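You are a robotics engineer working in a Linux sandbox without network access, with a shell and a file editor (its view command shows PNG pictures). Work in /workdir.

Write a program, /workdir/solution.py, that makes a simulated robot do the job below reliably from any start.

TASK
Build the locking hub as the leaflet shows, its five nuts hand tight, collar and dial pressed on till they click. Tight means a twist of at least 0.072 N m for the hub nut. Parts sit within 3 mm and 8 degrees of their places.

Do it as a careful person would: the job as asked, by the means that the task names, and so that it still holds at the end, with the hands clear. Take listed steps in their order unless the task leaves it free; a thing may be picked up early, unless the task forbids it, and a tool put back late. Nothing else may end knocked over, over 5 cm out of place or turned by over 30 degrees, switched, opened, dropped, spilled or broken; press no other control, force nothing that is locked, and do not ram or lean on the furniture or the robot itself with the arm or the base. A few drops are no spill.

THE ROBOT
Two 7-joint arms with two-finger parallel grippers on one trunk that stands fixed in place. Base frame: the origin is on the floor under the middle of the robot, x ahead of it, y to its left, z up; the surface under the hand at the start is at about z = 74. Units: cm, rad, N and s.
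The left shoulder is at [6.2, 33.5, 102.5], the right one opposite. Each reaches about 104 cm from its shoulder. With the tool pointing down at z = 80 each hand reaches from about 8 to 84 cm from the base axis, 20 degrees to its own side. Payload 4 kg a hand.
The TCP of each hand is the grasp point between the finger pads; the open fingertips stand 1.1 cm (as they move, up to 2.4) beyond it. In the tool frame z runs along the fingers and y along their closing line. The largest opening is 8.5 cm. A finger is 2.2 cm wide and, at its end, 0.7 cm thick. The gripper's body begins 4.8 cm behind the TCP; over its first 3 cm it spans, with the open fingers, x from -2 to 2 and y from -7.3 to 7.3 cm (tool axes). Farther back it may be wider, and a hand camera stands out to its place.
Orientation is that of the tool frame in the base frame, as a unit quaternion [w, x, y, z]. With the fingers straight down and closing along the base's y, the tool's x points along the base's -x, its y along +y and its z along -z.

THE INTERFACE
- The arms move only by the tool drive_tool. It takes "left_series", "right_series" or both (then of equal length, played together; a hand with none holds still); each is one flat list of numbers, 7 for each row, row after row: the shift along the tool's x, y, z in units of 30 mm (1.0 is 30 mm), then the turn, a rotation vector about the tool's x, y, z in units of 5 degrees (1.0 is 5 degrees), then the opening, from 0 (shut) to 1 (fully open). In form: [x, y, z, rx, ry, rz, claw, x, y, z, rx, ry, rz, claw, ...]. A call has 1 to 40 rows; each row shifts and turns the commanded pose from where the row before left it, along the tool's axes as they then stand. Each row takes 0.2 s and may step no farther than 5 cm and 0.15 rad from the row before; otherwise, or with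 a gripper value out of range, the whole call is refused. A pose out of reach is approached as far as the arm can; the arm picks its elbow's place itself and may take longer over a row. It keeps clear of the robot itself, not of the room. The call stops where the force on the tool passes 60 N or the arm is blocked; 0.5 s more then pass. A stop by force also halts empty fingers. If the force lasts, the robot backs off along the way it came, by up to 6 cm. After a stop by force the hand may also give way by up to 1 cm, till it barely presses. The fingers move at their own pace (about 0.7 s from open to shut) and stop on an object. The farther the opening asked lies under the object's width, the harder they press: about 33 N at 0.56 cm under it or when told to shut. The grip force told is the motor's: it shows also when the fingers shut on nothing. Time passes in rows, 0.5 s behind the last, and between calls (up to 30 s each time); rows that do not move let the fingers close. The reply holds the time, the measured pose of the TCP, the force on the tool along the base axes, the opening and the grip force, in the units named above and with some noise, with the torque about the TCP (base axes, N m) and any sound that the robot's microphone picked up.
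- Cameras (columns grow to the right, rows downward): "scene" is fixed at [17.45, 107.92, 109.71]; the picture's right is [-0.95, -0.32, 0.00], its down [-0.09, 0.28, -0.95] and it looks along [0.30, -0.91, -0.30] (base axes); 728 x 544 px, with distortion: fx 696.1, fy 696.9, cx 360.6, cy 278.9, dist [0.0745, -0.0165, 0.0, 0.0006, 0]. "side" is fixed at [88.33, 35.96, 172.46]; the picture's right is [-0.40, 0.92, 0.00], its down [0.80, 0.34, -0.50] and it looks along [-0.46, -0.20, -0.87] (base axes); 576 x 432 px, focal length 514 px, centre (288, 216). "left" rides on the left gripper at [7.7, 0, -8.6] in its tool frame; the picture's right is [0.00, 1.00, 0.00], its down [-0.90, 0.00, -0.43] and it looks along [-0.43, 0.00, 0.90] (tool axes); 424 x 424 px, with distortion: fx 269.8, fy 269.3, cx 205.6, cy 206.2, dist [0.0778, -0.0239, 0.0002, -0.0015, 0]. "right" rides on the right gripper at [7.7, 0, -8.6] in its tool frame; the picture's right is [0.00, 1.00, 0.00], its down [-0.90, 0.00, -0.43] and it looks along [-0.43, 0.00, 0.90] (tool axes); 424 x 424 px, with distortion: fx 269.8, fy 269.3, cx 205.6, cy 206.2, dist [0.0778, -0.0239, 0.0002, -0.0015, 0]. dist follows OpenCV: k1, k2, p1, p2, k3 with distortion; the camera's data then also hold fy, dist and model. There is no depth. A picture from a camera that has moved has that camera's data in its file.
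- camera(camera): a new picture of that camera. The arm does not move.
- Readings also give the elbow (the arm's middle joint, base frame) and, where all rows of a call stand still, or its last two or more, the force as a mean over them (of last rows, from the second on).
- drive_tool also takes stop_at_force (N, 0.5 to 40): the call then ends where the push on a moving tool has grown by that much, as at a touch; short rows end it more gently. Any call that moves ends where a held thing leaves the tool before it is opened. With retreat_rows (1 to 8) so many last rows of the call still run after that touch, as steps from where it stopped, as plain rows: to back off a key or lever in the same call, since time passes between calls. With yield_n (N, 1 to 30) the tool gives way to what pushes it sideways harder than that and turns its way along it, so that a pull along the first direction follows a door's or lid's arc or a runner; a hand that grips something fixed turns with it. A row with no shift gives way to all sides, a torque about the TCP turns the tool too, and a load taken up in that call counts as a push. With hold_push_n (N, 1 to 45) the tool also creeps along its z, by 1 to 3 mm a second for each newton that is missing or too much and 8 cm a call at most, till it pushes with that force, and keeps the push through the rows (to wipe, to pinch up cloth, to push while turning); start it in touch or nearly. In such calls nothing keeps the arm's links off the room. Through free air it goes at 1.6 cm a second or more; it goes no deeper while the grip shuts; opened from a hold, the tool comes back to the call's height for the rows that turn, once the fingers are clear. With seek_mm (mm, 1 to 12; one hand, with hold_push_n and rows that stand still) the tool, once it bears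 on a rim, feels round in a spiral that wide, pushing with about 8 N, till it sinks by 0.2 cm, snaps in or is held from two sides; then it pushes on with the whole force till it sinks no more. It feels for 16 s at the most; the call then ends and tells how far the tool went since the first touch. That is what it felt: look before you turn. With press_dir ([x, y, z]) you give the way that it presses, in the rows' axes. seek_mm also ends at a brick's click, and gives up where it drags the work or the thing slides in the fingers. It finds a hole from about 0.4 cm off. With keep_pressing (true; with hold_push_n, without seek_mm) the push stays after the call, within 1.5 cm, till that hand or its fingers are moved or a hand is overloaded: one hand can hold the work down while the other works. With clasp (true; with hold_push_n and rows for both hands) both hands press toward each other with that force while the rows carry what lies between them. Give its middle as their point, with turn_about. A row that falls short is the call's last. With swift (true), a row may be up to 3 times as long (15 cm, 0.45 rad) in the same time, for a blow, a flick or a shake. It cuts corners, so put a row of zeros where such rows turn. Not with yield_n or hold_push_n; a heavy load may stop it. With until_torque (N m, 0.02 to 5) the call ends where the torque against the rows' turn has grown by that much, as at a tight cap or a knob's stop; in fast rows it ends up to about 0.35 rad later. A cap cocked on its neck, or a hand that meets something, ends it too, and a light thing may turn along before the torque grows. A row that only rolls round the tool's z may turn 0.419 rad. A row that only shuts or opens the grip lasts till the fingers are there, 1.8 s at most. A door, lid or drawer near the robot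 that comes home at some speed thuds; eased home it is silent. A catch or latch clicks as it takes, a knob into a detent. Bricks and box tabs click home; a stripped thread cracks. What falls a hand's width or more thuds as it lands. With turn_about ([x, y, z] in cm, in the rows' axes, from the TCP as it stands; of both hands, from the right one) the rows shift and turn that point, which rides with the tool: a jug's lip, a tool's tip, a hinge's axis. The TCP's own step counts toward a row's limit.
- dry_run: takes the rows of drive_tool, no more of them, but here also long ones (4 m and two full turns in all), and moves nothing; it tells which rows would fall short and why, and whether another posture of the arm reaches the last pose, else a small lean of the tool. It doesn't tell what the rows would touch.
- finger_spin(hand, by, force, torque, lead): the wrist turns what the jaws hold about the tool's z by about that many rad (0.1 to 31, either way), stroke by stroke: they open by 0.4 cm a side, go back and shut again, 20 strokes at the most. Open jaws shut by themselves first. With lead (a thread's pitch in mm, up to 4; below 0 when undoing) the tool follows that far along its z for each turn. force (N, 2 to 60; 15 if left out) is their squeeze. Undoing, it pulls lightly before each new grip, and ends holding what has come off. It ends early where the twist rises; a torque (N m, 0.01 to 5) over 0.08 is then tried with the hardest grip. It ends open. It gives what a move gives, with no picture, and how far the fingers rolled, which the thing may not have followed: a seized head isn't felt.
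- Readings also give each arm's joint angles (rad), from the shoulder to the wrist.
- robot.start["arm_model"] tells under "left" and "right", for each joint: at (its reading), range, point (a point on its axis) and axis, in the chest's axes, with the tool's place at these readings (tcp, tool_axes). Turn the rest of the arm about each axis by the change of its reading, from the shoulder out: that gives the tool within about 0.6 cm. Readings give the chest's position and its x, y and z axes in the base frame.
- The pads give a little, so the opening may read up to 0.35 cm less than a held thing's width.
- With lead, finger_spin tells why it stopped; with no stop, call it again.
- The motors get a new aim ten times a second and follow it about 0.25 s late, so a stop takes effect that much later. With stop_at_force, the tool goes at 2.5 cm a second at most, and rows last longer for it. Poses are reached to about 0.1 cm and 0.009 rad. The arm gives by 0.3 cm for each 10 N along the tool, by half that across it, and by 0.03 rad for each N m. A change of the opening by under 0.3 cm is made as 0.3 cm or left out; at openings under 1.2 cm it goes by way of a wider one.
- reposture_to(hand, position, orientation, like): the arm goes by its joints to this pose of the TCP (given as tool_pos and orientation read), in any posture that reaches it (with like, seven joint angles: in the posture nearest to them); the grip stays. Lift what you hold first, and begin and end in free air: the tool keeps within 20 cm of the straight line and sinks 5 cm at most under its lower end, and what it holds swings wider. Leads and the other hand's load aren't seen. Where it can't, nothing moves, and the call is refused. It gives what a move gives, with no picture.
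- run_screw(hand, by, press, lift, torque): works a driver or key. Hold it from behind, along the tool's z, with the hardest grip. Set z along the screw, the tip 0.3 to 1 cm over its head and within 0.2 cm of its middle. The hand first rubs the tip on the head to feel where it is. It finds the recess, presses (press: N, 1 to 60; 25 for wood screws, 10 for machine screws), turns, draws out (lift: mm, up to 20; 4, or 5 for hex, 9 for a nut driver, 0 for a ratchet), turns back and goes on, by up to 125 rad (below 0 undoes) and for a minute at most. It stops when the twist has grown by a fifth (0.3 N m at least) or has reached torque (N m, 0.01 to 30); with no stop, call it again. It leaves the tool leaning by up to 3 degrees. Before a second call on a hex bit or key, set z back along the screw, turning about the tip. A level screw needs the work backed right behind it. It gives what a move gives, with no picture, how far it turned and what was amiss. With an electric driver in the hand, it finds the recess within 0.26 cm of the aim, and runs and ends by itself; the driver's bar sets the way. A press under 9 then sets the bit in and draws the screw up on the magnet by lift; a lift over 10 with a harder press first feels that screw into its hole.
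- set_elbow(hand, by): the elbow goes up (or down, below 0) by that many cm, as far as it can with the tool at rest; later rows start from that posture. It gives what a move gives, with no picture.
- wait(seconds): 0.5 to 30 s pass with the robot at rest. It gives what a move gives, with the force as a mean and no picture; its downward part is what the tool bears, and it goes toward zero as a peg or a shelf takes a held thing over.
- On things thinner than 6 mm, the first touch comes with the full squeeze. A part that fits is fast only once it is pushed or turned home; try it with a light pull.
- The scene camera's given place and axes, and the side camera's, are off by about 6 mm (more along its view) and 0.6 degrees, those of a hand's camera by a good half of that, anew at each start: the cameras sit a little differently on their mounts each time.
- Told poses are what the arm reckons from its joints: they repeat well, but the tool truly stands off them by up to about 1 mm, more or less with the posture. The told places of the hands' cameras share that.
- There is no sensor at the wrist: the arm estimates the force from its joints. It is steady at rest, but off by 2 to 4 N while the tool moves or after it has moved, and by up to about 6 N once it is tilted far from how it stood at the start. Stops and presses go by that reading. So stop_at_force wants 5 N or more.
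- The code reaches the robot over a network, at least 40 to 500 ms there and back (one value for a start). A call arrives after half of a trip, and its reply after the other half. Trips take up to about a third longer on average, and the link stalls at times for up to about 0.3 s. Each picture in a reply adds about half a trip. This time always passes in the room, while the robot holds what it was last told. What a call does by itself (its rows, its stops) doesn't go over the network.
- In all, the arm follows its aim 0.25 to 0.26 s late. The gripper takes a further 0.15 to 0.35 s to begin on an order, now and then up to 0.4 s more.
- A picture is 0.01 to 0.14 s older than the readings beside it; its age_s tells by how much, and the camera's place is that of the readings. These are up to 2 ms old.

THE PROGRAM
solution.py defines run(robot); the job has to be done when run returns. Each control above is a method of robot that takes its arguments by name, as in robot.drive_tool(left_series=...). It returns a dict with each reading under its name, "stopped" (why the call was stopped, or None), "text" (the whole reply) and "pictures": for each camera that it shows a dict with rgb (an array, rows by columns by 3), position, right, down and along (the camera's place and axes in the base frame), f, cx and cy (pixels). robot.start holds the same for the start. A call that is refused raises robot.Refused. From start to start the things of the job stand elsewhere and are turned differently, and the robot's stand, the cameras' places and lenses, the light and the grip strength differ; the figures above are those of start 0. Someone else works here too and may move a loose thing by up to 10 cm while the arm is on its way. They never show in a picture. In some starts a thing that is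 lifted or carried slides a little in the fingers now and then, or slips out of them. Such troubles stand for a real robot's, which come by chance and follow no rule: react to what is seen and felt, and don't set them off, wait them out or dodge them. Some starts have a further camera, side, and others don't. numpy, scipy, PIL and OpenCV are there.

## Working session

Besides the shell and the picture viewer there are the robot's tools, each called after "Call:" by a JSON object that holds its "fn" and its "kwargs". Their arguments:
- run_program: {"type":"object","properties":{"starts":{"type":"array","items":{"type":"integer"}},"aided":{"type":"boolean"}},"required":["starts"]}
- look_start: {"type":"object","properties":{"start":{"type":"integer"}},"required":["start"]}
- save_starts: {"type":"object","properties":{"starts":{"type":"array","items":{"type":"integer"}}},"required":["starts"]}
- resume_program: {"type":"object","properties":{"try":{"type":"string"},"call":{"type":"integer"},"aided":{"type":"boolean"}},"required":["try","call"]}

Start 0 reads:
t: 0.0
left_tool_pos: [45.09, 9.19, 108.04]
left_orientation: [0.0, 0.0, 1.0, 0.0]
left_wrist_force: [0.0, 0.0, 0.0]
left_ft_torque: [0.0, 0.0, 0.0]
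left_finger_gap: 8.51
left_grip_force: 0.0
left_joint angles: [0.286, 0.382, -0.4, 1.304, 0.147, 1.484, 2.468]
left_elbow: [20.99, 29.2, 141.59]
right_tool_pos: [39.84, -22.98, 109.48]
right_orientation: [0.001, -0.001, 1.0, 0.0]
right_wrist_force: [0.0, 0.0, 0.0]
right_ft_torque: [0.0, 0.0, 0.0]
right_finger_gap: 8.51
right_grip_force: 0.0
right_joint angles: [-0.716, 0.319, -1.335, 1.574, 0.311, 1.492, 2.512]
right_elbow: [14.89, -42.0, 142.6]
chest position: [0.01, -0.0, 102.49]
chest axes: [[1.0, 0.0004, 0.0], [-0.0004, 1.0, 0.0], [0.0, 0.0, 1.0]]
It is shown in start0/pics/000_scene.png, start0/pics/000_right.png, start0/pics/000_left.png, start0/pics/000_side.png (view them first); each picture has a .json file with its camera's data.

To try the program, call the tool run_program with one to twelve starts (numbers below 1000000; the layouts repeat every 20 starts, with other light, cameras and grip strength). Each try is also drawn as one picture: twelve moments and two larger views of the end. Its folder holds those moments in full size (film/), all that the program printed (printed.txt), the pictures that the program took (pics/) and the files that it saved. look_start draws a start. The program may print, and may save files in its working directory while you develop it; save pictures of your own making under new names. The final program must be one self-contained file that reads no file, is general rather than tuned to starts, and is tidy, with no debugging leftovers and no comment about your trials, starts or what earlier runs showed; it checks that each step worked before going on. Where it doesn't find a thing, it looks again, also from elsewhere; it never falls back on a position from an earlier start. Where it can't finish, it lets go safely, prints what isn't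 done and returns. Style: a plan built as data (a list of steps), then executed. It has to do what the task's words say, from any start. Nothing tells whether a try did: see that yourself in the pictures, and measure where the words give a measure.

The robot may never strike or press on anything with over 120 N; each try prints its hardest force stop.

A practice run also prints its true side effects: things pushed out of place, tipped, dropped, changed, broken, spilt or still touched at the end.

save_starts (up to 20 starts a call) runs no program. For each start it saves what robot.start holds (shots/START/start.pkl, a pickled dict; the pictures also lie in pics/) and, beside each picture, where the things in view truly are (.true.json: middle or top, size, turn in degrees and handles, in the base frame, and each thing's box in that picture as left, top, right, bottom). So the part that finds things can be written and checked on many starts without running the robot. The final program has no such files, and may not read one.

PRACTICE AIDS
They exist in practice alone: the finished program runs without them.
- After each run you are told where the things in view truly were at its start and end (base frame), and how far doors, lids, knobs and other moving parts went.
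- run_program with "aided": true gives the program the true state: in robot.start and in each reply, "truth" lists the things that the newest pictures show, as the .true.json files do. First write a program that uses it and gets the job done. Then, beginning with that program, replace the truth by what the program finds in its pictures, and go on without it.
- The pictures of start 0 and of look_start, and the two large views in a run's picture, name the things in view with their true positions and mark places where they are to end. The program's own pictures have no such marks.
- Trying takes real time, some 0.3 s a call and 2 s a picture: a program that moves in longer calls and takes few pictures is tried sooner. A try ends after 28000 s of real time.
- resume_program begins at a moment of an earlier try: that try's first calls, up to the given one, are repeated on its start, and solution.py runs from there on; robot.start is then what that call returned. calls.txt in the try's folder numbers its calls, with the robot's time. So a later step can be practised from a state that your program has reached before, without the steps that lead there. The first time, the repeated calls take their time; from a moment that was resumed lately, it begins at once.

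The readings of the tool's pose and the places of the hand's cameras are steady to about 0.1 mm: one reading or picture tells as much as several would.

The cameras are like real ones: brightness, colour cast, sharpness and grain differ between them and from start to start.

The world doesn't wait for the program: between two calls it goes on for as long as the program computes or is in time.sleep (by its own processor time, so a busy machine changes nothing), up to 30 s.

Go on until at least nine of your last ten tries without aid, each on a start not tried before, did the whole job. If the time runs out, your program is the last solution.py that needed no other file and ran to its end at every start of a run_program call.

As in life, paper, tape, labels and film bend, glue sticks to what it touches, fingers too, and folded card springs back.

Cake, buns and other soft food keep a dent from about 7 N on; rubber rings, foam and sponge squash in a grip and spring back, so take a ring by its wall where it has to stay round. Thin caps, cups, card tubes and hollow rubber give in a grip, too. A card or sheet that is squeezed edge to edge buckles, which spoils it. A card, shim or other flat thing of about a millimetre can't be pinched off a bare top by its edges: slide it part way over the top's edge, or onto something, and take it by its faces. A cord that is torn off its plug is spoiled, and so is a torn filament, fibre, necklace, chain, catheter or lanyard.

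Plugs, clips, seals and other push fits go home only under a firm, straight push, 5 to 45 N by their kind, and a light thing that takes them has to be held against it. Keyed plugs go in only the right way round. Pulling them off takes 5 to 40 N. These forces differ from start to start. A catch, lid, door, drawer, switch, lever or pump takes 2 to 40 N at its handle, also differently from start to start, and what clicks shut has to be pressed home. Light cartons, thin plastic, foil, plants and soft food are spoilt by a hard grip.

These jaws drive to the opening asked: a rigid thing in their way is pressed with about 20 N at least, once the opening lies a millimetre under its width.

```bash
cd /workdir; ls -laR . | head -50; cat start0/pics/*.json; nproc; free -g; python3 --version
```

```text
.:
total 16
drwxr-xr-x  4 agent agent 4096 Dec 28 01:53 .
drwxr-xr-x 22 root  root  4096 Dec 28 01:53 ..
drwxr-xr-x  2 agent agent 4096 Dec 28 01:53 pics
drwxr-xr-x  3 agent agent 4096 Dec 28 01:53 start0

./pics:
total 8
drwxr-xr-x 2 agent agent 4096 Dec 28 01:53 .
drwxr-xr-x 4 agent agent 4096 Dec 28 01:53 ..

./start0:
total 12
drwxr-xr-x 3 agent agent 4096 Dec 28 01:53 .
drwxr-xr-x 4 agent agent 4096 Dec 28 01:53 ..
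drwxr-xr-x 2 agent agent 4096 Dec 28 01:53 pics

./start0/pics:
total 1392
drwxr-xr-x 2 agent agent   4096 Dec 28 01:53 .
drwxr-xr-x 3 agent agent   4096 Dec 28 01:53 ..
-rw-r--r-- 1 agent agent    269 Jan  1  1970 000_left.json
-rw-r--r-- 1 agent agent 255648 Jan  1  1970 000_left.png
-rw-r--r-- 1 agent agent    273 Jan  1  1970 000_right.json
-rw-r--r-- 1 agent agent 215314 Jan  1  1970 000_right.png
-rw-r--r-- 1 agent agent    271 Jan  1  1970 000_scene.json
-rw-r--r-- 1 agent agent 582698 Jan  1  1970 000_scene.png
-rw-r--r-- 1 agent agent    196 Jan  1  1970 000_side.json
-rw-r--r-- 1 agent agent 337998 Jan  1  1970 000_side.png
{"position": [37.42, 9.12, 116.65], "right": [-0.0, 1.0, 0.0008], "down": [0.9024, -0.0004, 0.4308], "along": [0.4308, 0.0007, -0.9024], "f": 269.8, "cx": 205.6, "cy": 206.2, "fy": 269.3, "dist": [0.0778, -0.0239, 0.0002, -0.0015, 0], "model": "radial", "age_s": 0.033}{"position": [32.08, -22.94, 118.24], "right": [-0.0009, 1.0, 0.0011], "down": [0.9017, 0.0003, 0.4325], "along": [0.4325, 0.0014, -0.9017], "f": 269.8, "cx": 205.6, "cy": 206.2, "fy": 269.3, "dist": [0.0778, -0.0239, 0.0002, -0.0015, 0], "model": "radial", "age_s": 0.046}{"position": [17.45, 107.92, 109.71], "right": [-0.9488, -0.316, 0.0], "down": [-0.0938, 0.2817, -0.9549], "along": [0.3017, -0.906, -0.2969], "f": 696.1, "cx": 360.6, "cy": 278.9, "fy": 696.9, "dist": [0.0745, -0.0165, 0.0, 0.0006, 0], "model": "radial", "age_s": 0.104}{"position": [88.33, 35.96, 172.46], "right": [-0.3963, 0.9181, 0.0], "down": [0.7955, 0.3433, -0.4993], "along": [-0.4584, -0.1979, -0.8664], "f": 513.6, "cx": 288.0, "cy": 216.0, "age_s": 0.078}2
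               total        used        free      shared  buff/cache   available
Mem:               3           0           3           0           0           3
Swap:              0           0           0
Python 3.13.15
```

View /workdir/start0/pics/000_scene.png

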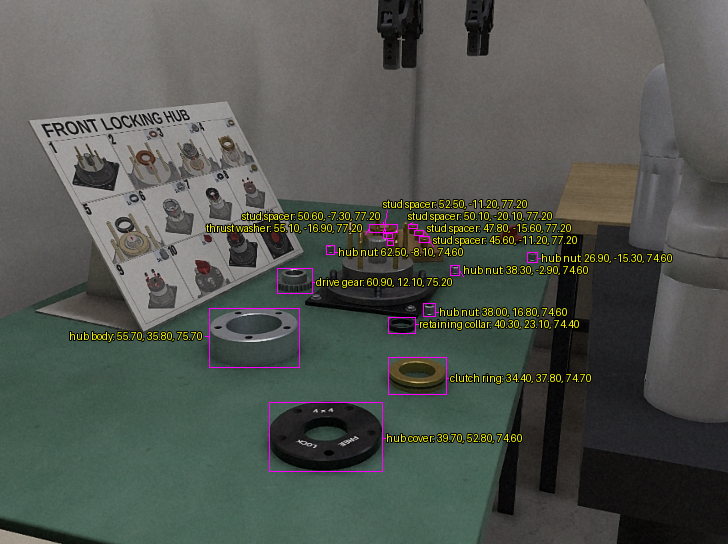

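View /workdir/start0/pics/000_right.png

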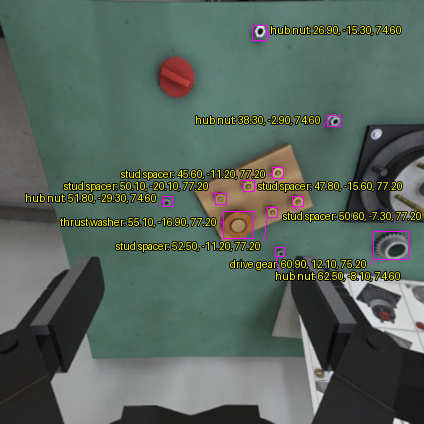

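View /workdir/start0/pics/000_left.png

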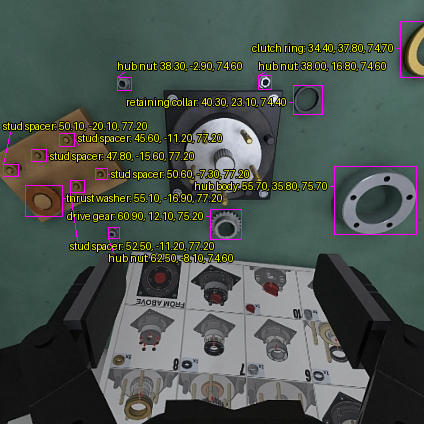

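View /workdir/start0/pics/000_side.png

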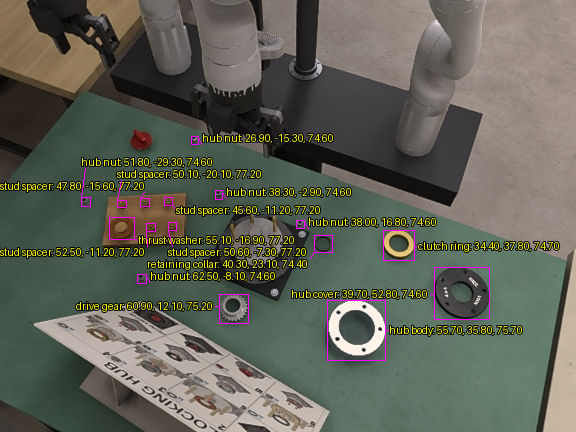

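Call:
{"fn": "save_starts", "kwargs": {"starts": [0,1,2,3,4,5,6,7,8,9,10,11,12,13,14,15,16,17,18,19]}}

```text
shots/0: start.pkl, pics/000_scene.true.json, pics/000_right.true.json, pics/000_left.true.json, pics/000_side.true.json
shots/1: start.pkl, pics/000_scene.true.json, pics/000_right.true.json, pics/000_left.true.json, pics/000_side.true.json
shots/2: start.pkl, pics/000_scene.true.json, pics/000_right.true.json, pics/000_left.true.json, pics/000_side.true.json
shots/3: start.pkl, pics/000_scene.true.json, pics/000_right.true.json, pics/000_left.true.json, pics/000_side.true.json
shots/4: start.pkl, pics/000_scene.true.json, pics/000_right.true.json, pics/000_left.true.json, pics/000_side.true.json
shots/5: start.pkl, pics/000_scene.true.json, pics/000_right.true.json, pics/000_left.true.json, pics/000_side.true.json
shots/6: start.pkl, pics/000_scene.true.json, pics/000_right.true.json, pics/000_left.true.json, pics/000_side.true.json
shots/7: start.pkl, pics/000_scene.true.json, pics/000_right.true.json, pics/000_left.true.json, pics/000_side.true.json
shots/8: start.pkl, pics/000_scene.true.json, pics/000_right.true.json, pics/000_left.true.json, pics/000_side.true.json
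shots/9: start.pkl, pics/000_scene.true.json, pics/000_right.true.json, pics/000_left.true.json, pics/000_side.true.json
shots/10: start.pkl, pics/000_scene.true.json, pics/000_right.true.json, pics/000_left.true.json, pics/000_side.true.json
shots/11: start.pkl, pics/000_scene.true.json, pics/000_right.true.json, pics/000_left.true.json, pics/000_side.true.json
shots/12: start.pkl, pics/000_scene.true.json, pics/000_right.true.json, pics/000_left.true.json, pics/000_side.true.json
shots/13: start.pkl, pics/000_scene.true.json, pics/000_right.true.json, pics/000_left.true.json, pics/000_side.true.json
shots/14: start.pkl, pics/000_scene.true.json, pics/000_right.true.json, pics/000_left.true.json, pics/000_side.true.json
shots/15: start.pkl, pics/000_scene.true.json, pics/000_right.true.json, pics/000_left.true.json, pics/000_side.true.json
shots/16: start.pkl, pics/000_scene.true.json, pics/000_right.true.json, pics/000_left.true.json, pics/000_side.true.json
shots/17: start.pkl, pics/000_scene.true.json, pics/000_right.true.json, pics/000_left.true.json, pics/000_side.true.json
shots/18: start.pkl, pics/000_scene.true.json, pics/000_right.true.json, pics/000_left.true.json, pics/000_side.true.json
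shots/19: start.pkl, pics/000_scene.true.json, pics/000_right.true.json, pics/000_left.true.json, pics/000_side.true.json
```

```bash
cd /workdir; ls shots/0 shots/0/pics; cat shots/0/pics/000_side.true.json; echo; cat shots/0/pics/000_left.true.json; python3 -c "
import pickle
d=pickle.load(open('shots/0/start.pkl','rb'))
for k,v in d.items():
    if k=='pictures':
        for c,p in v.items(): print(c,{a:(b if a!='rgb' else b.shape) for a,b in p.items()})
    else: print(k,v)
"
```

```text
shots/0:
pics
start.pkl

shots/0/pics:
000_left.json
000_left.png
000_left.true.json
000_right.json
000_right.png
000_right.true.json
000_scene.json
000_scene.png
000_scene.true.json
000_side.json
000_side.png
000_side.true.json
{"time_s": 0.0, "things": [{"name": "thrust washer", "centre": [55.1, -16.9, 77.2], "size": [5.2, 5.2, 0.4], "yaw": -63.0, "tilt": 0, "foot_top_z": [77.0, 77.4], "box": [109, 217, 134, 239]}, {"name": "drive gear", "centre": [60.9, 12.1, 75.2], "size": [5.6, 5.6, 2.4], "yaw": -173.0, "tilt": 0, "foot_top_z": [74.0, 76.4], "box": [219, 294, 248, 323]}, {"name": "clutch ring", "centre": [34.4, 37.8, 74.7], "size": [6.4, 6.4, 1.4], "yaw": 159.0, "tilt": 0, "foot_top_z": [74.0, 75.4], "box": [383, 230, 414, 260]}, {"name": "hub body", "centre": [55.7, 35.8, 75.7], "size": [10.7, 10.8, 3.4], "yaw": 162.0, "tilt": 0, "foot_top_z": [74.0, 77.4], "box": [327, 300, 385, 360]}, {"name": "hub cover", "centre": [39.7, 52.8, 74.6], "size": [10.7, 10.8, 1.2], "yaw": 25.0, "tilt": 0, "foot_top_z": [74.0, 75.2], "box": [434, 267, 489, 319]}, {"name": "stud spacer", "centre": [45.6, -11.2, 77.2], "size": [1.7, 1.6, 0.5], "yaw": -63.0, "tilt": 0, "foot_top_z": [77.0, 77.5], "box": [164, 197, 172, 205]}, {"name": "stud spacer", "centre": [47.8, -15.6, 77.2], "size": [1.7, 1.6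, 0.5], "yaw": -63.0, "tilt": 0, "foot_top_z": [77.0, 77.5], "box": [140, 198, 149, 206]}, {"name": "stud spacer", "centre": [50.1, -20.1, 77.2], "size": [1.7, 1.6, 0.5], "yaw": -63.0, "tilt": 0, "foot_top_z": [77.0, 77.5], "box": [117, 200, 126, 207]}, {"name": "stud spacer", "centre": [50.6, -7.3, 77.2], "size": [1.7, 1.6, 0.5], "yaw": -63.0, "tilt": 0, "foot_top_z": [77.0, 77.5], "box": [168, 222, 176, 230]}, {"name": "stud spacer", "centre": [52.5, -11.2, 77.2], "size": [1.7, 1.6, 0.5], "yaw": -63.0, "tilt": 0, "foot_top_z": [77.0, 77.5], "box": [146, 223, 155, 231]}, {"name": "retaining collar", "centre": [40.3, 23.1, 74.4], "size": [3.8, 3.8, 0.8], "yaw": -145.0, "tilt": 0, "foot_top_z": [74.0, 74.8], "box": [314, 235, 332, 252]}, {"name": "hub nut", "centre": [38.3, -2.9, 74.6], "size": [1.6, 1.5, 1.3], "yaw": 174.0, "tilt": 0, "foot_top_z": [74.0, 75.3], "box": [215, 190, 222, 199]}, {"name": "hub nut", "centre": [26.9, -15.3, 74.6], "size": [1.6, 1.5, 1.3], "yaw": 177.0, "tilt": 0, "foot_top_z": [74.0, 75.3], "box": [191, 136, 198, 144]}, {"name": "hub nut", "centre": [62.5, -8.1, 74.6], "size": [1.6, 1.5, 1.3], "yaw": 95.0, "tilt": 0, "foot_top_z": [74.0, 75.3], "box": [137, 274, 146, 283]}, {"name": "hub nut", "centre": [38.0, 16.8, 74.6], "size": [1.6, 1.5, 1.3], "yaw": -98.0, "tilt": 0, "foot_top_z": [74.0, 75.3], "box": [296, 220, 304, 228]}, {"name": "hub nut", "centre": [51.8, -29.3, 74.6], "size": [1.6, 1.5, 1.3], "yaw": 157.0, "tilt": 0, "foot_top_z": [74.0, 75.3], "box": [81, 197, 90, 206]}]}
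{"time_s": 0.0, "things": [{"name": "thrust washer", "centre": [55.1, -16.9, 77.2], "size": [5.2, 5.2, 0.4], "yaw": -63.0, "tilt": 0, "foot_top_z": [77.0, 77.4], "box": [25, 185, 62, 216]}, {"name": "drive gear", "centre": [60.9, 12.1, 75.2], "size": [5.6, 5.6, 2.4], "yaw": -173.0, "tilt": 0, "foot_top_z": [74.0, 76.4], "box": [210, 209, 241, 239]}, {"name": "clutch ring", "centre": [34.4, 37.8, 74.7], "size": [6.4, 6.4, 1.4], "yaw": 159.0, "tilt": 0, "foot_top_z": [74.0, 75.4], "box": [400, 21, 429, 77]}, {"name": "hub body", "centre": [55.7, 35.8, 75.7], "size": [10.7, 10.8, 3.4], "yaw": 162.0, "tilt": 0, "foot_top_z": [74.0, 77.4], "box": [334, 166, 416, 234]}, {"name": "hub cover", "centre": [39.7, 52.8, 74.6], "size": [10.7, 10.8, 1.2], "yaw": 25.0, "tilt": 0, "foot_top_z": [74.0, 75.2]}, {"name": "stud spacer", "centre": [45.6, -11.2, 77.2], "size": [1.7, 1.6, 0.5], "yaw": -63.0, "tilt": 0, "foot_top_z": [77.0, 77.5], "box": [59, 133, 74, 146]}, {"name": "stud spacer", "centre": [47.8, -15.6, 77.2], "size": [1.7, 1.6, 0.5], "yaw": -63.0, "tilt": 0, "foot_top_z": [77.0, 77.5], "box": [31, 149, 46, 161]}, {"name": "stud spacer", "centre": [50.1, -20.1, 77.2], "size": [1.7, 1.6, 0.5], "yaw": -63.0, "tilt": 0, "foot_top_z": [77.0, 77.5], "box": [3, 164, 18, 176]}, {"name": "stud spacer", "centre": [50.6, -7.3, 77.2], "size": [1.7, 1.6, 0.5], "yaw": -63.0, "tilt": 0, "foot_top_z": [77.0, 77.5], "box": [95, 168, 107, 179]}, {"name": "stud spacer", "centre": [52.5, -11.2, 77.2], "size": [1.7, 1.6, 0.5], "yaw": -63.0, "tilt": 0, "foot_top_z": [77.0, 77.5], "box": [70, 180, 84, 192]}, {"name": "retaining collar", "centre": [40.3, 23.1, 74.4], "size": [3.8, 3.8, 0.8], "yaw": -145.0, "tilt": 0, "foot_top_z": [74.0, 74.8], "box": [293, 85, 322, 114]}, {"name": "hub nut", "centre":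 [38.3, -2.9, 74.6], "size": [1.6, 1.5, 1.3], "yaw": 174.0, "tilt": 0, "foot_top_z": [74.0, 75.3], "box": [117, 77, 131, 90]}, {"name": "hub nut", "centre": [26.9, -15.3, 74.6], "size": [1.6, 1.5, 1.3], "yaw": 177.0, "tilt": 0, "foot_top_z": [74.0, 75.3]}, {"name": "hub nut", "centre": [62.5, -8.1, 74.6], "size": [1.6, 1.5, 1.3], "yaw": 95.0, "tilt": 0, "foot_top_z": [74.0, 75.3], "box": [108, 227, 119, 238]}, {"name": "hub nut", "centre": [38.0, 16.8, 74.6], "size": [1.6, 1.5, 1.3], "yaw": -98.0, "tilt": 0, "foot_top_z": [74.0, 75.3], "box": [258, 75, 271, 89]}, {"name": "hub nut", "centre": [51.8, -29.3, 74.6], "size": [1.6, 1.5, 1.3], "yaw": 157.0, "tilt": 0, "foot_top_z": [74.0, 75.3]}]}stopped None
text t: 0.0
left_tool_pos: [45.09, 9.19, 108.04]
left_orientation: [0.0, 0.0, 1.0, 0.0]
left_wrist_force: [0.0, 0.0, 0.0]
left_ft_torque: [0.0, 0.0, 0.0]
left_finger_gap: 8.51
left_grip_force: 0.0
left_joint angles: [0.286, 0.382, -0.4, 1.304, 0.147, 1.484, 2.468]
left_elbow: [20.99, 29.2, 141.59]
right_tool_pos: [39.84, -22.98, 109.48]
right_orientation: [0.001, -0.001, 1.0, 0.0]
right_wrist_force: [0.0, 0.0, 0.0]
right_ft_torque: [0.0, 0.0, 0.0]
right_finger_gap: 8.51
right_grip_force: 0.0
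right_joint angles: [-0.716, 0.319, -1.335, 1.574, 0.311, 1.492, 2.512]
right_elbow: [14.89, -42.0, 142.6]
chest position: [0.01, -0.0, 102.49]
chest axes: [[1.0, 0.0004, 0.0], [-0.0004, 1.0, 0.0], [0.0, 0.0, 1.0]]
t 0.0
left_tool_pos [45.09, 9.19, 108.04]
left_orientation [0.0, 0.0, 1.0, 0.0]
left_wrist_force [0.0, 0.0, 0.0]
left_ft_torque [0.0, 0.0, 0.0]
left_finger_gap 8.51
left_grip_force 0.0
left_joint angles [0.286, 0.382, -0.4, 1.304, 0.147, 1.484, 2.468]
left_elbow [20.99, 29.2, 141.59]
right_tool_pos [39.84, -22.98, 109.48]
right_orientation [0.001, -0.001, 1.0, 0.0]
right_wrist_force [0.0, 0.0, 0.0]
right_ft_torque [0.0, 0.0, 0.0]
right_finger_gap 8.51
right_grip_force 0.0
right_joint angles [-0.716, 0.319, -1.335, 1.574, 0.311, 1.492, 2.512]
right_elbow [14.89, -42.0, 142.6]
chest position [0.01, -0.0, 102.49]
chest axes [[1.0, 0.0004, 0.0], [-0.0004, 1.0, 0.0], [0.0, 0.0, 1.0]]
scene {'position': array([ 17.45, 107.92, 109.71]), 'right': array([-0.9488, -0.316 ,  0.    ]), 'down': array([-0.0938,  0.2817, -0.9549]), 'along': array([ 0.3017, -0.906 , -0.2969]), 'f': 696.1, 'cx': 360.6, 'cy': 278.9, 'fy': 696.9, 'dist': array([ 0.0745, -0.0165,  0.    ,  0.0006,  0.    ]), 'model': 'radial', 'age_s': 0.104, 'rgb': (544, 728, 3)}
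right {'position': array([ 32.08, -22.94, 118.24]), 'right': array([-9.0e-04,  1.0e+00,  1.1e-03]), 'down': array([9.017e-01, 3.000e-04, 4.325e-01]), 'along': array([ 0.4325,  0.0014, -0.9017]), 'f': 269.8, 'cx': 205.6, 'cy': 206.2, 'fy': 269.3, 'dist': array([ 0.0778, -0.0239,  0.0002, -0.0015,  0.    ]), 'model': 'radial', 'age_s': 0.046, 'rgb': (424, 424, 3)}
left {'position': array([ 37.42,   9.12, 116.65]), 'right': array([-0.e+00,  1.e+00,  8.e-04]), 'down': array([ 9.024e-01, -4.000e-04,  4.308e-01]), 'along': array([ 4.308e-01,  7.000e-04, -9.024e-01]), 'f': 269.8, 'cx': 205.6, 'cy': 206.2, 'fy': 269.3, 'dist': array([ 0.0778, -0.0239,  0.0002, -0.0015,  0.    ]), 'model': 'radial', 'age_s': 0.033, 'rgb': (424, 424, 3)}
side {'position': array([ 88.33,  35.96, 172.46]), 'right': array([-0.3963,  0.9181,  0.    ]), 'down': array([ 0.7955,  0.3433, -0.4993]), 'along': array([-0.4584, -0.1979, -0.8664]), 'f': 513.6, 'cx': 288.0, 'cy': 216.0, 'age_s': 0.078, 'rgb': (432, 576, 3)}
arm_model {'left': {'at': [0.28606, 0.38188, -0.40003, 1.30394, 0.14643, 1.48423, 2.46877], 'range': [[-3.05433, 3.05433], [-2.19911, 2.19911], [-3.05433, 3.05433], [0.03491, 2.53073], [-3.05433, 3.05433], [-2.04204, 2.04204], [-3.05433, 3.05433]], 'point': [[6.0, 33.0, -12.84], [6.15, 33.52, 0.0], [13.85, 31.92, 19.52], [20.99, 29.2, 39.14], [36.85, 15.77, 37.43], [45.09, 9.18, 36.51], [45.08, 9.17, 19.77]], 'axis': [[0.0, 0.0, -1.0], [0.2821, 0.9594, 0.0], [0.3576, -0.1051, 0.9279], [0.6065, 0.7817, -0.1451], [0.7793, -0.6207, -0.0865], [0.623, 0.7822, 0.0003], [0.0002, 0.0002, -1.0]], 'slides': [False, False, False, False, False, False, False], 'tcp': [45.09, 9.18, 5.56], 'tool_axes': [[-1.0, -0.0003, -0.0002], [-0.0003, 1.0, 0.0002], [0.0002, 0.0002, -1.0]]}, 'right': {'at': [-0.71489, 0.31905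, -1.33448, 1.57359, 0.31154, 1.49261, 2.51083], 'range': [[-3.05433, 3.05433], [-2.19911, 2.19911], [-3.05433, 3.05433], [0.03491, 2.53073], [-3.05433, 3.05433], [-2.04204, 2.04204], [-3.05433, 3.05433]], 'point': [[6.0, -33.0, -12.84], [5.65, -33.41, 0.0], [10.21, -38.21, 19.98], [14.85, -42.04, 40.15], [31.27, -29.27, 38.75], [39.78, -23.01, 37.95], [39.81, -22.99, 21.2]], 'axis': [[0.0, 0.0, 1.0], [0.6556, 0.7551, 0.0], [-0.2369, 0.2056, -0.9495], [-0.5436, 0.782, 0.305], [-0.8045, -0.589, 0.0762], [-0.5908, 0.8068, -0.0007], [-0.0019, -0.0006, 1.0]], 'slides': [False, False, False, False, False, False, False], 'tcp': [39.83, -22.98, 7.0], 'tool_axes': [[-1.0, -0.0013, -0.0019], [-0.0013, 1.0, 0.0006], [0.0019, 0.0006, -1.0]]}}
```

```bash
cd /workdir; python3 -c "
import cv2, numpy, scipy, PIL
print(cv2.__version__, numpy.__version__, scipy.__version__, PIL.__version__)
"; pip list 2>/dev/null; which gcc g++ cc
```

```text
4.12.0 2.3.5 1.16.1 12.3.0which: no gcc in (/usr/local/sbin:/usr/local/bin:/usr/sbin:/usr/bin:/sbin:/bin)
which: no g++ in (/usr/local/sbin:/usr/local/bin:/usr/sbin:/usr/bin:/sbin:/bin)
which: no cc in (/usr/local/sbin:/usr/local/bin:/usr/sbin:/usr/bin:/sbin:/bin)
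```

```bash
cd /workdir; mkdir -p dev; cat > dev/up.py <<'E'
import sys,cv2
a=sys.argv
im=cv2.imread(a[1])
s=float(a[3]) if len(a)>3 else 2
if len(a)>4:
    x0,y0,x1,y1=map(int,a[4:8]); im=im[y0:y1,x0:x1]
cv2.imwrite(a[2],cv2.resize(im,None,fx=s,fy=s,interpolation=cv2.INTER_CUBIC))
E
python3 dev/up.py shots/0/pics/000_scene.png dev/a.png 4 20 90 320 340
python3 dev/up.py shots/0/pics/000_left.png dev/b.png 3
python3 dev/up.py shots/0/pics/000_right.png dev/c.png 3
python3 - <<'E'
import cv2,numpy as np
ims=[cv2.resize(cv2.imread(f'/workdir/shots/{i}/pics/000_side.png'),(384,288),interpolation=cv2.INTER_AREA) for i in range(20)]
cv2.imwrite('/workdir/dev/d.png',np.vstack([np.hstack(ims[i*4:i*4+4]) for i in range(5)]))
E
```

```text
(no output)
```

View /workdir/dev/a.png

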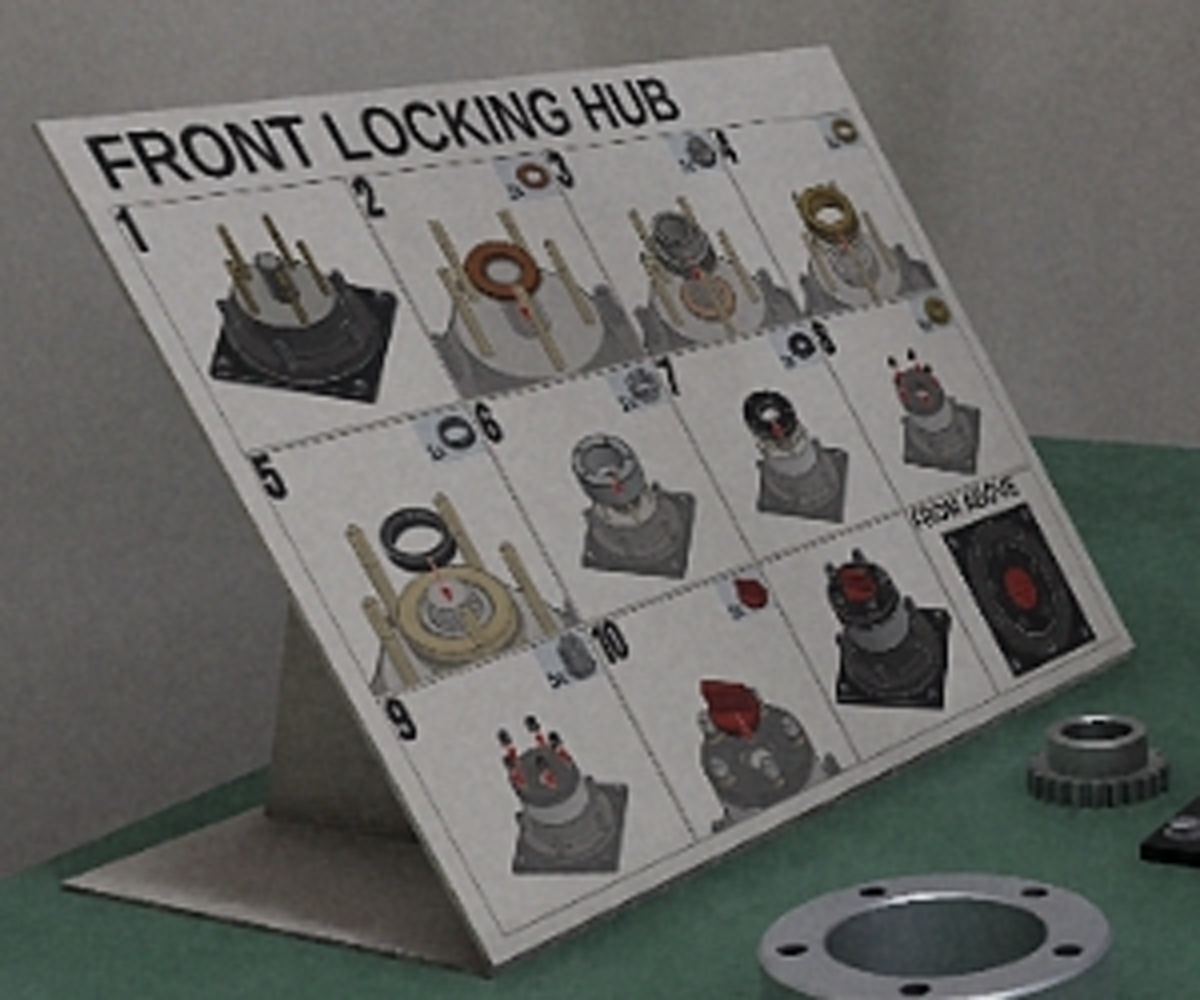

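View /workdir/dev/b.png

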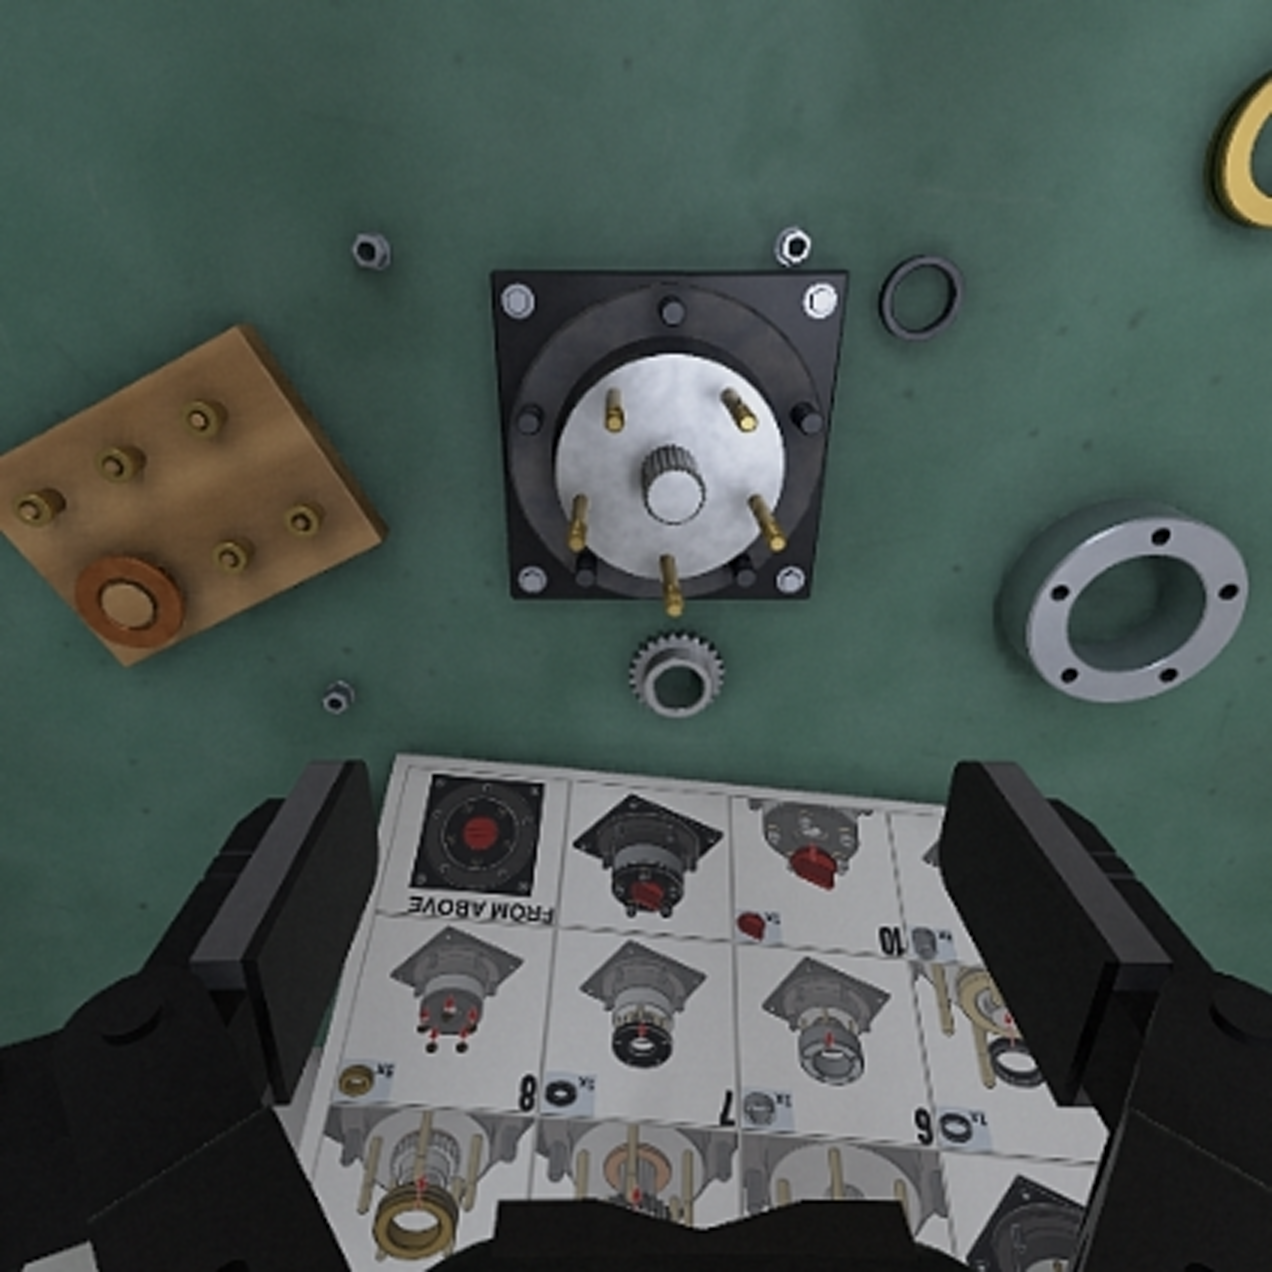

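View /workdir/dev/d.png

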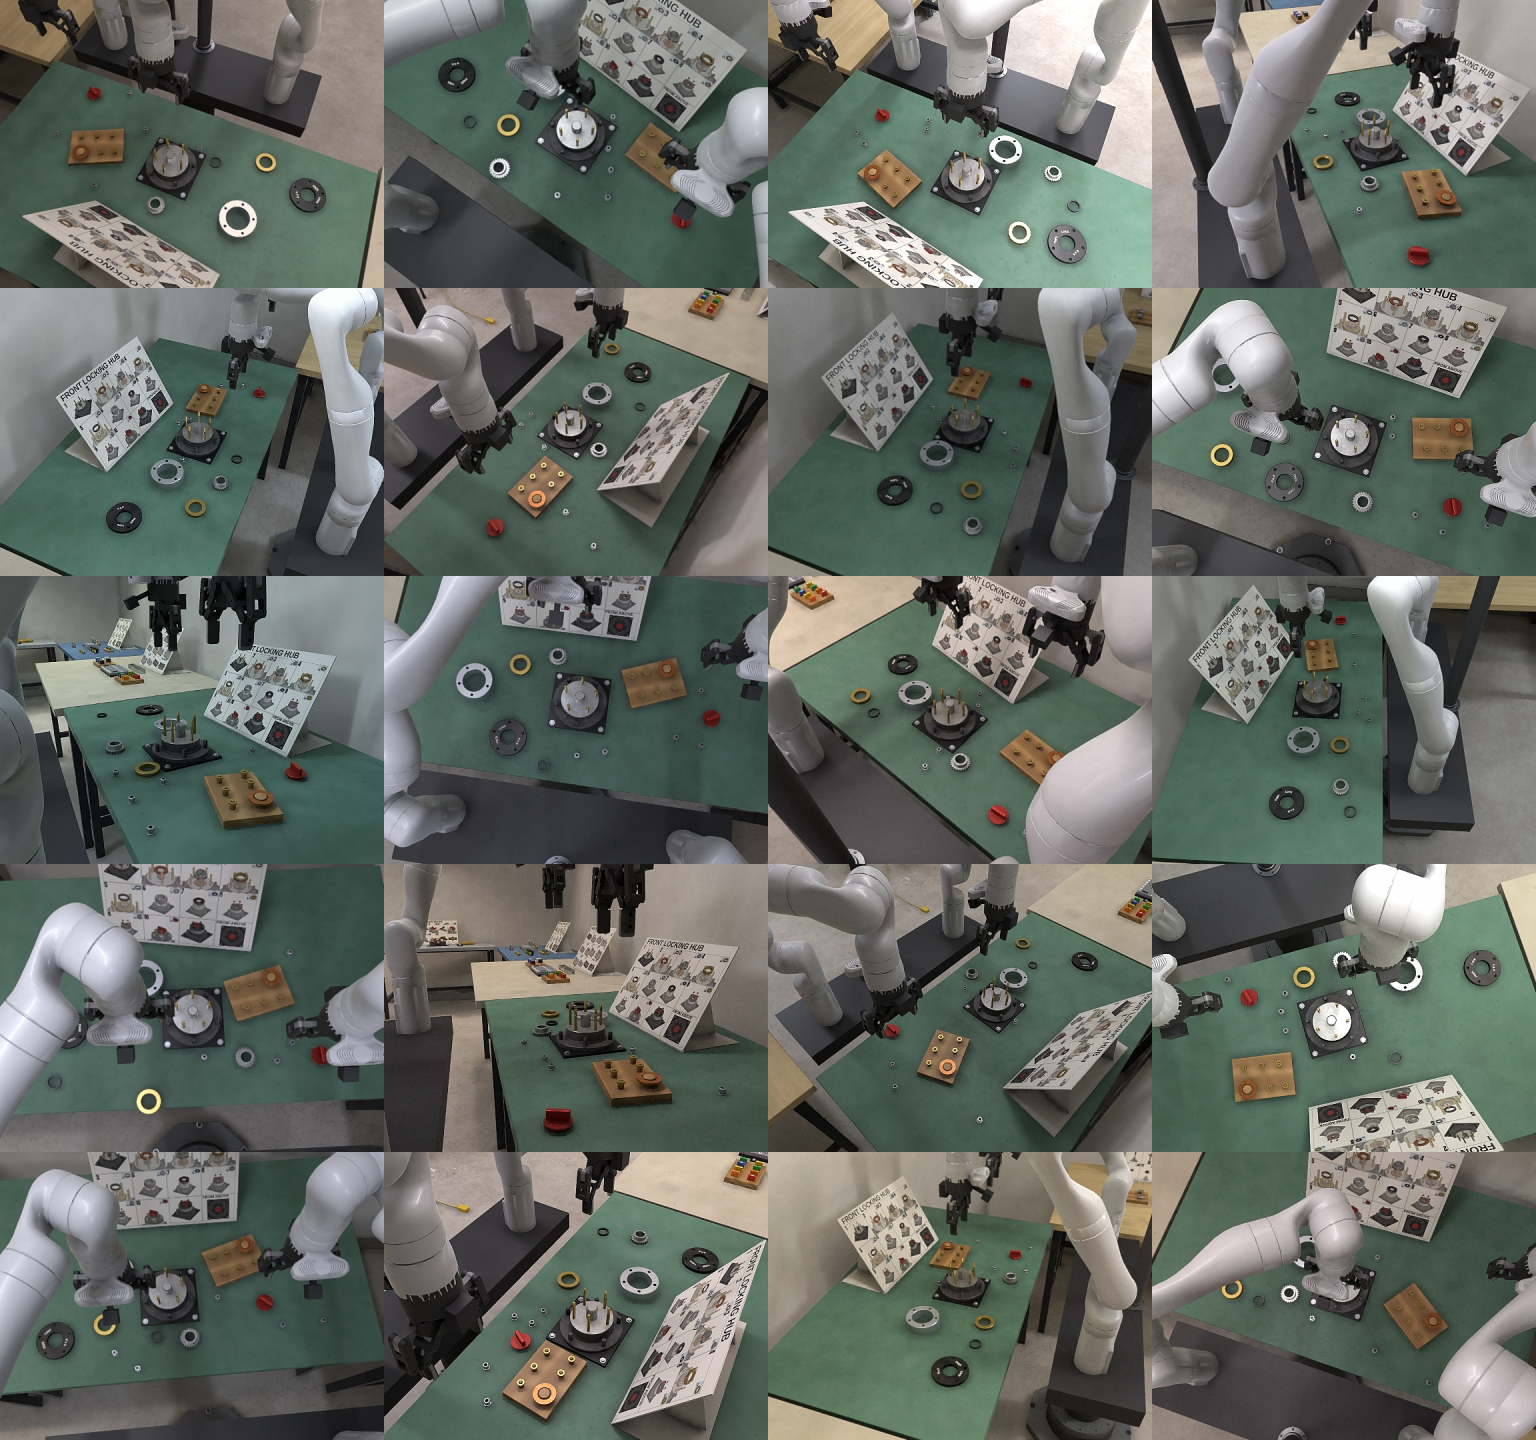

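```bash
cd /workdir; cat > dev/truth.py <<'E'
import json,glob,pickle
def truth(s):
    out={}
    for f in glob.glob(f'/workdir/shots/{s}/pics/*.true.json'):
        for t in json.load(open(f))['things']:
            out[(t['name'],tuple(t['centre']))]=t
    return list(out.values())
if __name__=='__main__':
    for s in range(20):
        T=truth(s)
        d=pickle.load(open(f'/workdir/shots/{s}/start.pkl','rb'))
        print(s,'L',d['left_tool_pos'],'R',d['right_tool_pos'],d['chest position'],list(d['pictures']))
        by={}
        for t in T: by.setdefault(t['name'],[]).append(t)
        print('   ',' | '.join(n.split()[-1]+' '+' '.join('(%.0f,%.0f)'%tuple(t['centre'][:2]) for t in v)+(' z%.1f'%v[0]['foot_top_z'][0] if n in('hub nut','thrust washer') else '') for n,v in sorted(by.items())))
E
python3 dev/truth.py; python3 - <<'E'
import sys; sys.path.insert(0,'/workdir/dev')
from truth import truth
S={}
for s in range(20):
    for t in truth(s): S.setdefault(t['name'],set()).add((tuple(t['size']),t['tilt'],tuple(k for k in t if k not in('name','centre','size','yaw','tilt','foot_top_z','box'))))
for k,v in S.items(): print(k,v)
E
```

```text
0 L [45.09, 9.19, 108.04] R [39.84, -22.98, 109.48] [0.01, -0.0, 102.49] ['scene', 'right', 'left', 'side']
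    ring (34,38) | gear (61,12) | body (56,36) | cover (40,53) | nut (38,-3) (27,-15) (62,-8) (38,17) (52,-29) z74.0 | collar (40,23) | spacer (46,-11) (48,-16) (50,-20) (51,-7) (52,-11) | washer (55,-17) z77.0
1 L [44.08, 13.08, 111.87] R [42.89, -16.54, 112.5] [-0.01, 0.02, 102.48] ['scene', 'right', 'left', 'side']
    ring (39,28) | gear (28,23) | body (56,26) | cover (43,50) | nut (58,5) (49,1) (38,-6) (30,6) (44,-3) z74.0 | collar (34,38) | spacer (52,-7) (52,-12) (52,-17) (59,-6) (58,-11) | washer (58,-17) z77.0
2 L [44.6, 11.15, 107.72] R [43.58, -32.52, 107.19] [0.0, -0.0, 102.49] ['scene', 'right', 'left', 'side']
    ring (51,32) | gear (28,34) | body (28,18) | cover (47,45) | nut (31,-10) (44,-31) (25,7) (28,-11) (46,-26) z74.0 | collar (35,44) | spacer (51,-5) (50,-10) (48,-15) (57,-6) (56,-10) | washer (54,-16) z77.0
3 L [45.29, 7.97, 107.67] R [47.97, -25.61, 106.45] [0.0, 0.01, 102.47] ['scene', 'right', 'left', 'side']
    ring (29,-5) | gear (39,-19) | body (53,11) | cover (51,31) | nut (34,9) (29,15) (32,-27) (41,10) (57,-2) z74.0 | collar (34,27) | spacer (52,-22) (50,-27) (49,-32) (58,-23) (57,-27) | washer (55,-33) z77.0
4 L [44.69, 10.7, 106.4] R [44.98, -30.52, 111.59] [-0.0, -0.03, 102.48] ['scene', 'right', 'left', 'side']
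    ring (47,38) | gear (43,26) | body (60,30) | cover (65,50) | nut (59,22) (53,-28) (65,1) (68,5) (61,-24) z74.0 | collar (42,14) | spacer (60,-7) (60,-12) (60,-17) (66,-5) (66,-10) | washer (66,-16) z77.0
5 L [50.84, 19.27, 104.57] R [48.36, -24.74, 104.05] [-0.01, -0.01, 102.46] ['scene', 'right', 'left', 'side']
    ring (39,50) | gear (60,4) | body (48,24) | cover (54,44) | nut (32,4) (32,-2) (75,-23) (63,-19) (44,-5) z74.0 | collar (63,29) | spacer (49,-11) (48,-16) (48,-21) (55,-11) (55,-15) | washer (54,-21) z77.0
6 L [43.51, 14.9, 113.12] R [49.98, -37.9, 102.63] [-0.01, 0.01, 102.48] ['scene', 'right', 'left', 'side']
    ring (36,25) | gear (32,36) | body (51,17) | cover (58,33) | nut (58,0) (34,-2) (62,-6) (27,11) (28,4) z74.0 | collar (44,34) | spacer (51,-19) (51,-24) (51,-29) (57,-17) (57,-22) | washer (57,-28) z77.0
7 L [44.49, 11.64, 111.64] R [46.55, -28.08, 110.14] [-0.0, -0.0, 102.48] ['scene', 'right', 'left', 'side']
    ring (36,34) | gear (37,-8) | body (58,42) | cover (35,14) | nut (63,-8) (58,-10) (38,-23) (37,-31) (42,-42) z74.0 | collar (47,20) | spacer (57,-20) (58,-25) (60,-30) (62,-17) (64,-21) | washer (66,-27) z77.0
8 L [44.27, 12.45, 104.24] R [41.05, -20.72, 108.52] [0.01, 0.0, 102.5] ['scene', 'right', 'left', 'side']
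    ring (35,5) | gear (32,21) | body (51,27) | cover (53,51) | nut (28,7) (66,2) (28,-17) (28,-6) (37,-2) z74.0 | collar (35,54) | spacer (47,-10) (45,-15) (44,-20) (53,-11) (52,-15) | washer (50,-21) z77.0
9 L [54.04, 5.92, 110.66] R [45.74, -29.26, 109.63] [0.01, -0.01, 102.47] ['scene', 'right', 'left', 'side']
    ring (52,20) | gear (56,10) | body (44,33) | cover (29,20) | nut (29,-8) (36,-28) (35,-36) (27,-0) (51,-34) z74.0 | collar (22,9) | spacer (47,-17) (49,-21) (50,-26) (52,-13) (54,-17) | washer (56,-23) z77.0
10 L [50.81, 19.41, 103.78] R [43.01, -16.22, 112.85] [0.0, -0.02, 102.48] ['scene', 'right', 'left', 'side']
    ring (31,40) | gear (33,-1) | body (43,26) | cover (52,42) | nut (28,-27) (32,6) (58,11) (26,5) (53,8) z74.0 | collar (30,32) | spacer (45,-12) (44,-17) (44,-22) (51,-11) (51,-16) | washer (50,-22) z77.0
11 L [45.02, 9.21, 109.15] R [49.7, -34.84, 107.92] [0.0, 0.01, 102.48] ['scene', 'right', 'left', 'side']
    ring (33,21) | gear (32,37) | body (45,21) | cover (48,43) | nut (28,7) (25,-1) (30,-18) (30,-36) (23,10) z74.0 | collar (28,45) | spacer (39,-18) (40,-23) (42,-28) (45,-15) (46,-20) | washer (47,-26) z77.0
12 L [44.49, 11.97, 112.13] R [40.22, -22.09, 109.95] [0.0, 0.0, 102.48] ['scene', 'right', 'left', 'side']
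    ring (30,14) | gear (41,-13) | body (64,14) | cover (51,36) | nut (48,18) (71,-28) (40,-21) (44,-26) (42,-2) z74.0 | collar (36,39) | spacer (54,-14) (56,-19) (57,-23) (60,-11) (61,-15) | washer (62,-21) z77.0
13 L [44.98, 9.63, 111.18] R [44.92, -30.56, 106.79] [-0.01, -0.02, 102.48] ['scene', 'right', 'left', 'side']
    ring (49,36) | gear (43,18) | body (60,23) | cover (63,45) | nut (36,10) (39,-2) (70,-29) (40,-8) (62,-3) z74.0 | collar (48,27) | spacer (51,-14) (51,-19) (50,-24) (58,-14) (57,-18) | washer (56,-24) z77.0
14 L [45.16, 8.61, 104.42] R [46.21, -28.62, 104.89] [0.01, -0.02, 102.46] ['scene', 'right', 'left', 'side']
    ring (35,47) | gear (30,18) | body (45,25) | cover (60,56) | nut (33,10) (45,-34) (38,-30) (57,11) (70,-24) z74.0 | collar (46,39) | spacer (44,-13) (45,-18) (47,-23) (49,-10) (50,-14) | washer (53,-20) z77.0
15 L [42.63, 17.18, 112.72] R [41.28, -20.33, 109.92] [0.01, 0.0, 102.46] ['scene', 'right', 'left', 'side']
    ring (32,2) | gear (31,14) | body (40,30) | cover (44,53) | nut (40,-8) (59,9) (35,-5) (46,-8) (27,-20) z74.0 | collar (62,21) | spacer (55,-12) (54,-16) (53,-21) (61,-11) (60,-16) | washer (59,-22) z77.0
16 L [41.75, 19.28, 110.38] R [43.31, -15.32, 110.06] [0.0, 0.0, 102.47] ['scene', 'right', 'left', 'side']
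    ring (45,30) | gear (39,6) | body (60,26) | cover (42,44) | nut (41,-33) (41,-21) (51,-3) (37,27) (32,21) z74.0 | collar (41,15) | spacer (58,-6) (59,-11) (60,-16) (63,-3) (64,-7) | washer (66,-13) z77.0
17 L [43.91, 13.61, 108.02] R [44.73, -30.83, 108.88] [0.0, -0.01, 102.49] ['scene', 'right', 'left', 'side']
    ring (34,18) | gear (43,46) | body (52,26) | cover (63,46) | nut (34,4) (32,-17) (28,-1) (34,-0) (38,-24) z74.0 | collar (31,43) | spacer (43,-7) (43,-12) (42,-17) (49,-6) (49,-10) | washer (48,-17) z77.0
18 L [49.7, 21.98, 106.38] R [50.57, -19.82, 104.13] [0.01, 0.01, 102.49] ['scene', 'right', 'left', 'side']
    ring (40,27) | gear (37,0) | body (59,33) | cover (43,49) | nut (62,10) (57,-23) (45,-6) (33,-7) (34,-24) z74.0 | collar (40,36) | spacer (60,-3) (60,-8) (61,-13) (67,-1) (67,-6) | washer (67,-12) z77.0
19 L [37.67, 0.48, 103.72] R [49.77, -38.13, 103.55] [0.01, -0.01, 102.49] ['scene', 'right', 'left', 'side']
    ring (31,34) | gear (35,16) | body (49,15) | cover (46,32) | nut (27,-14) (30,7) (56,-6) (23,-33) (35,-44) z74.0 | collar (30,25) | spacer (42,-17) (39,-21) (36,-25) (47,-20) (45,-23) | washer (41,-28) z77.0
thrust washer {((5.2, 5.2, 0.4), 0, ())}
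drive gear {((5.6, 5.6, 2.4), 0, ())}
clutch ring {((6.4, 6.4, 1.4), 0, ())}
hub body {((10.7, 10.8, 3.4), 0, ())}
hub cover {((10.7, 10.8, 1.2), 0, ())}
stud spacer {((1.7, 1.6, 0.5), 0, ())}
retaining collar {((3.8, 3.8, 0.8), 0, ())}
hub nut {((1.6, 1.5, 1.3), 0, ())}
```

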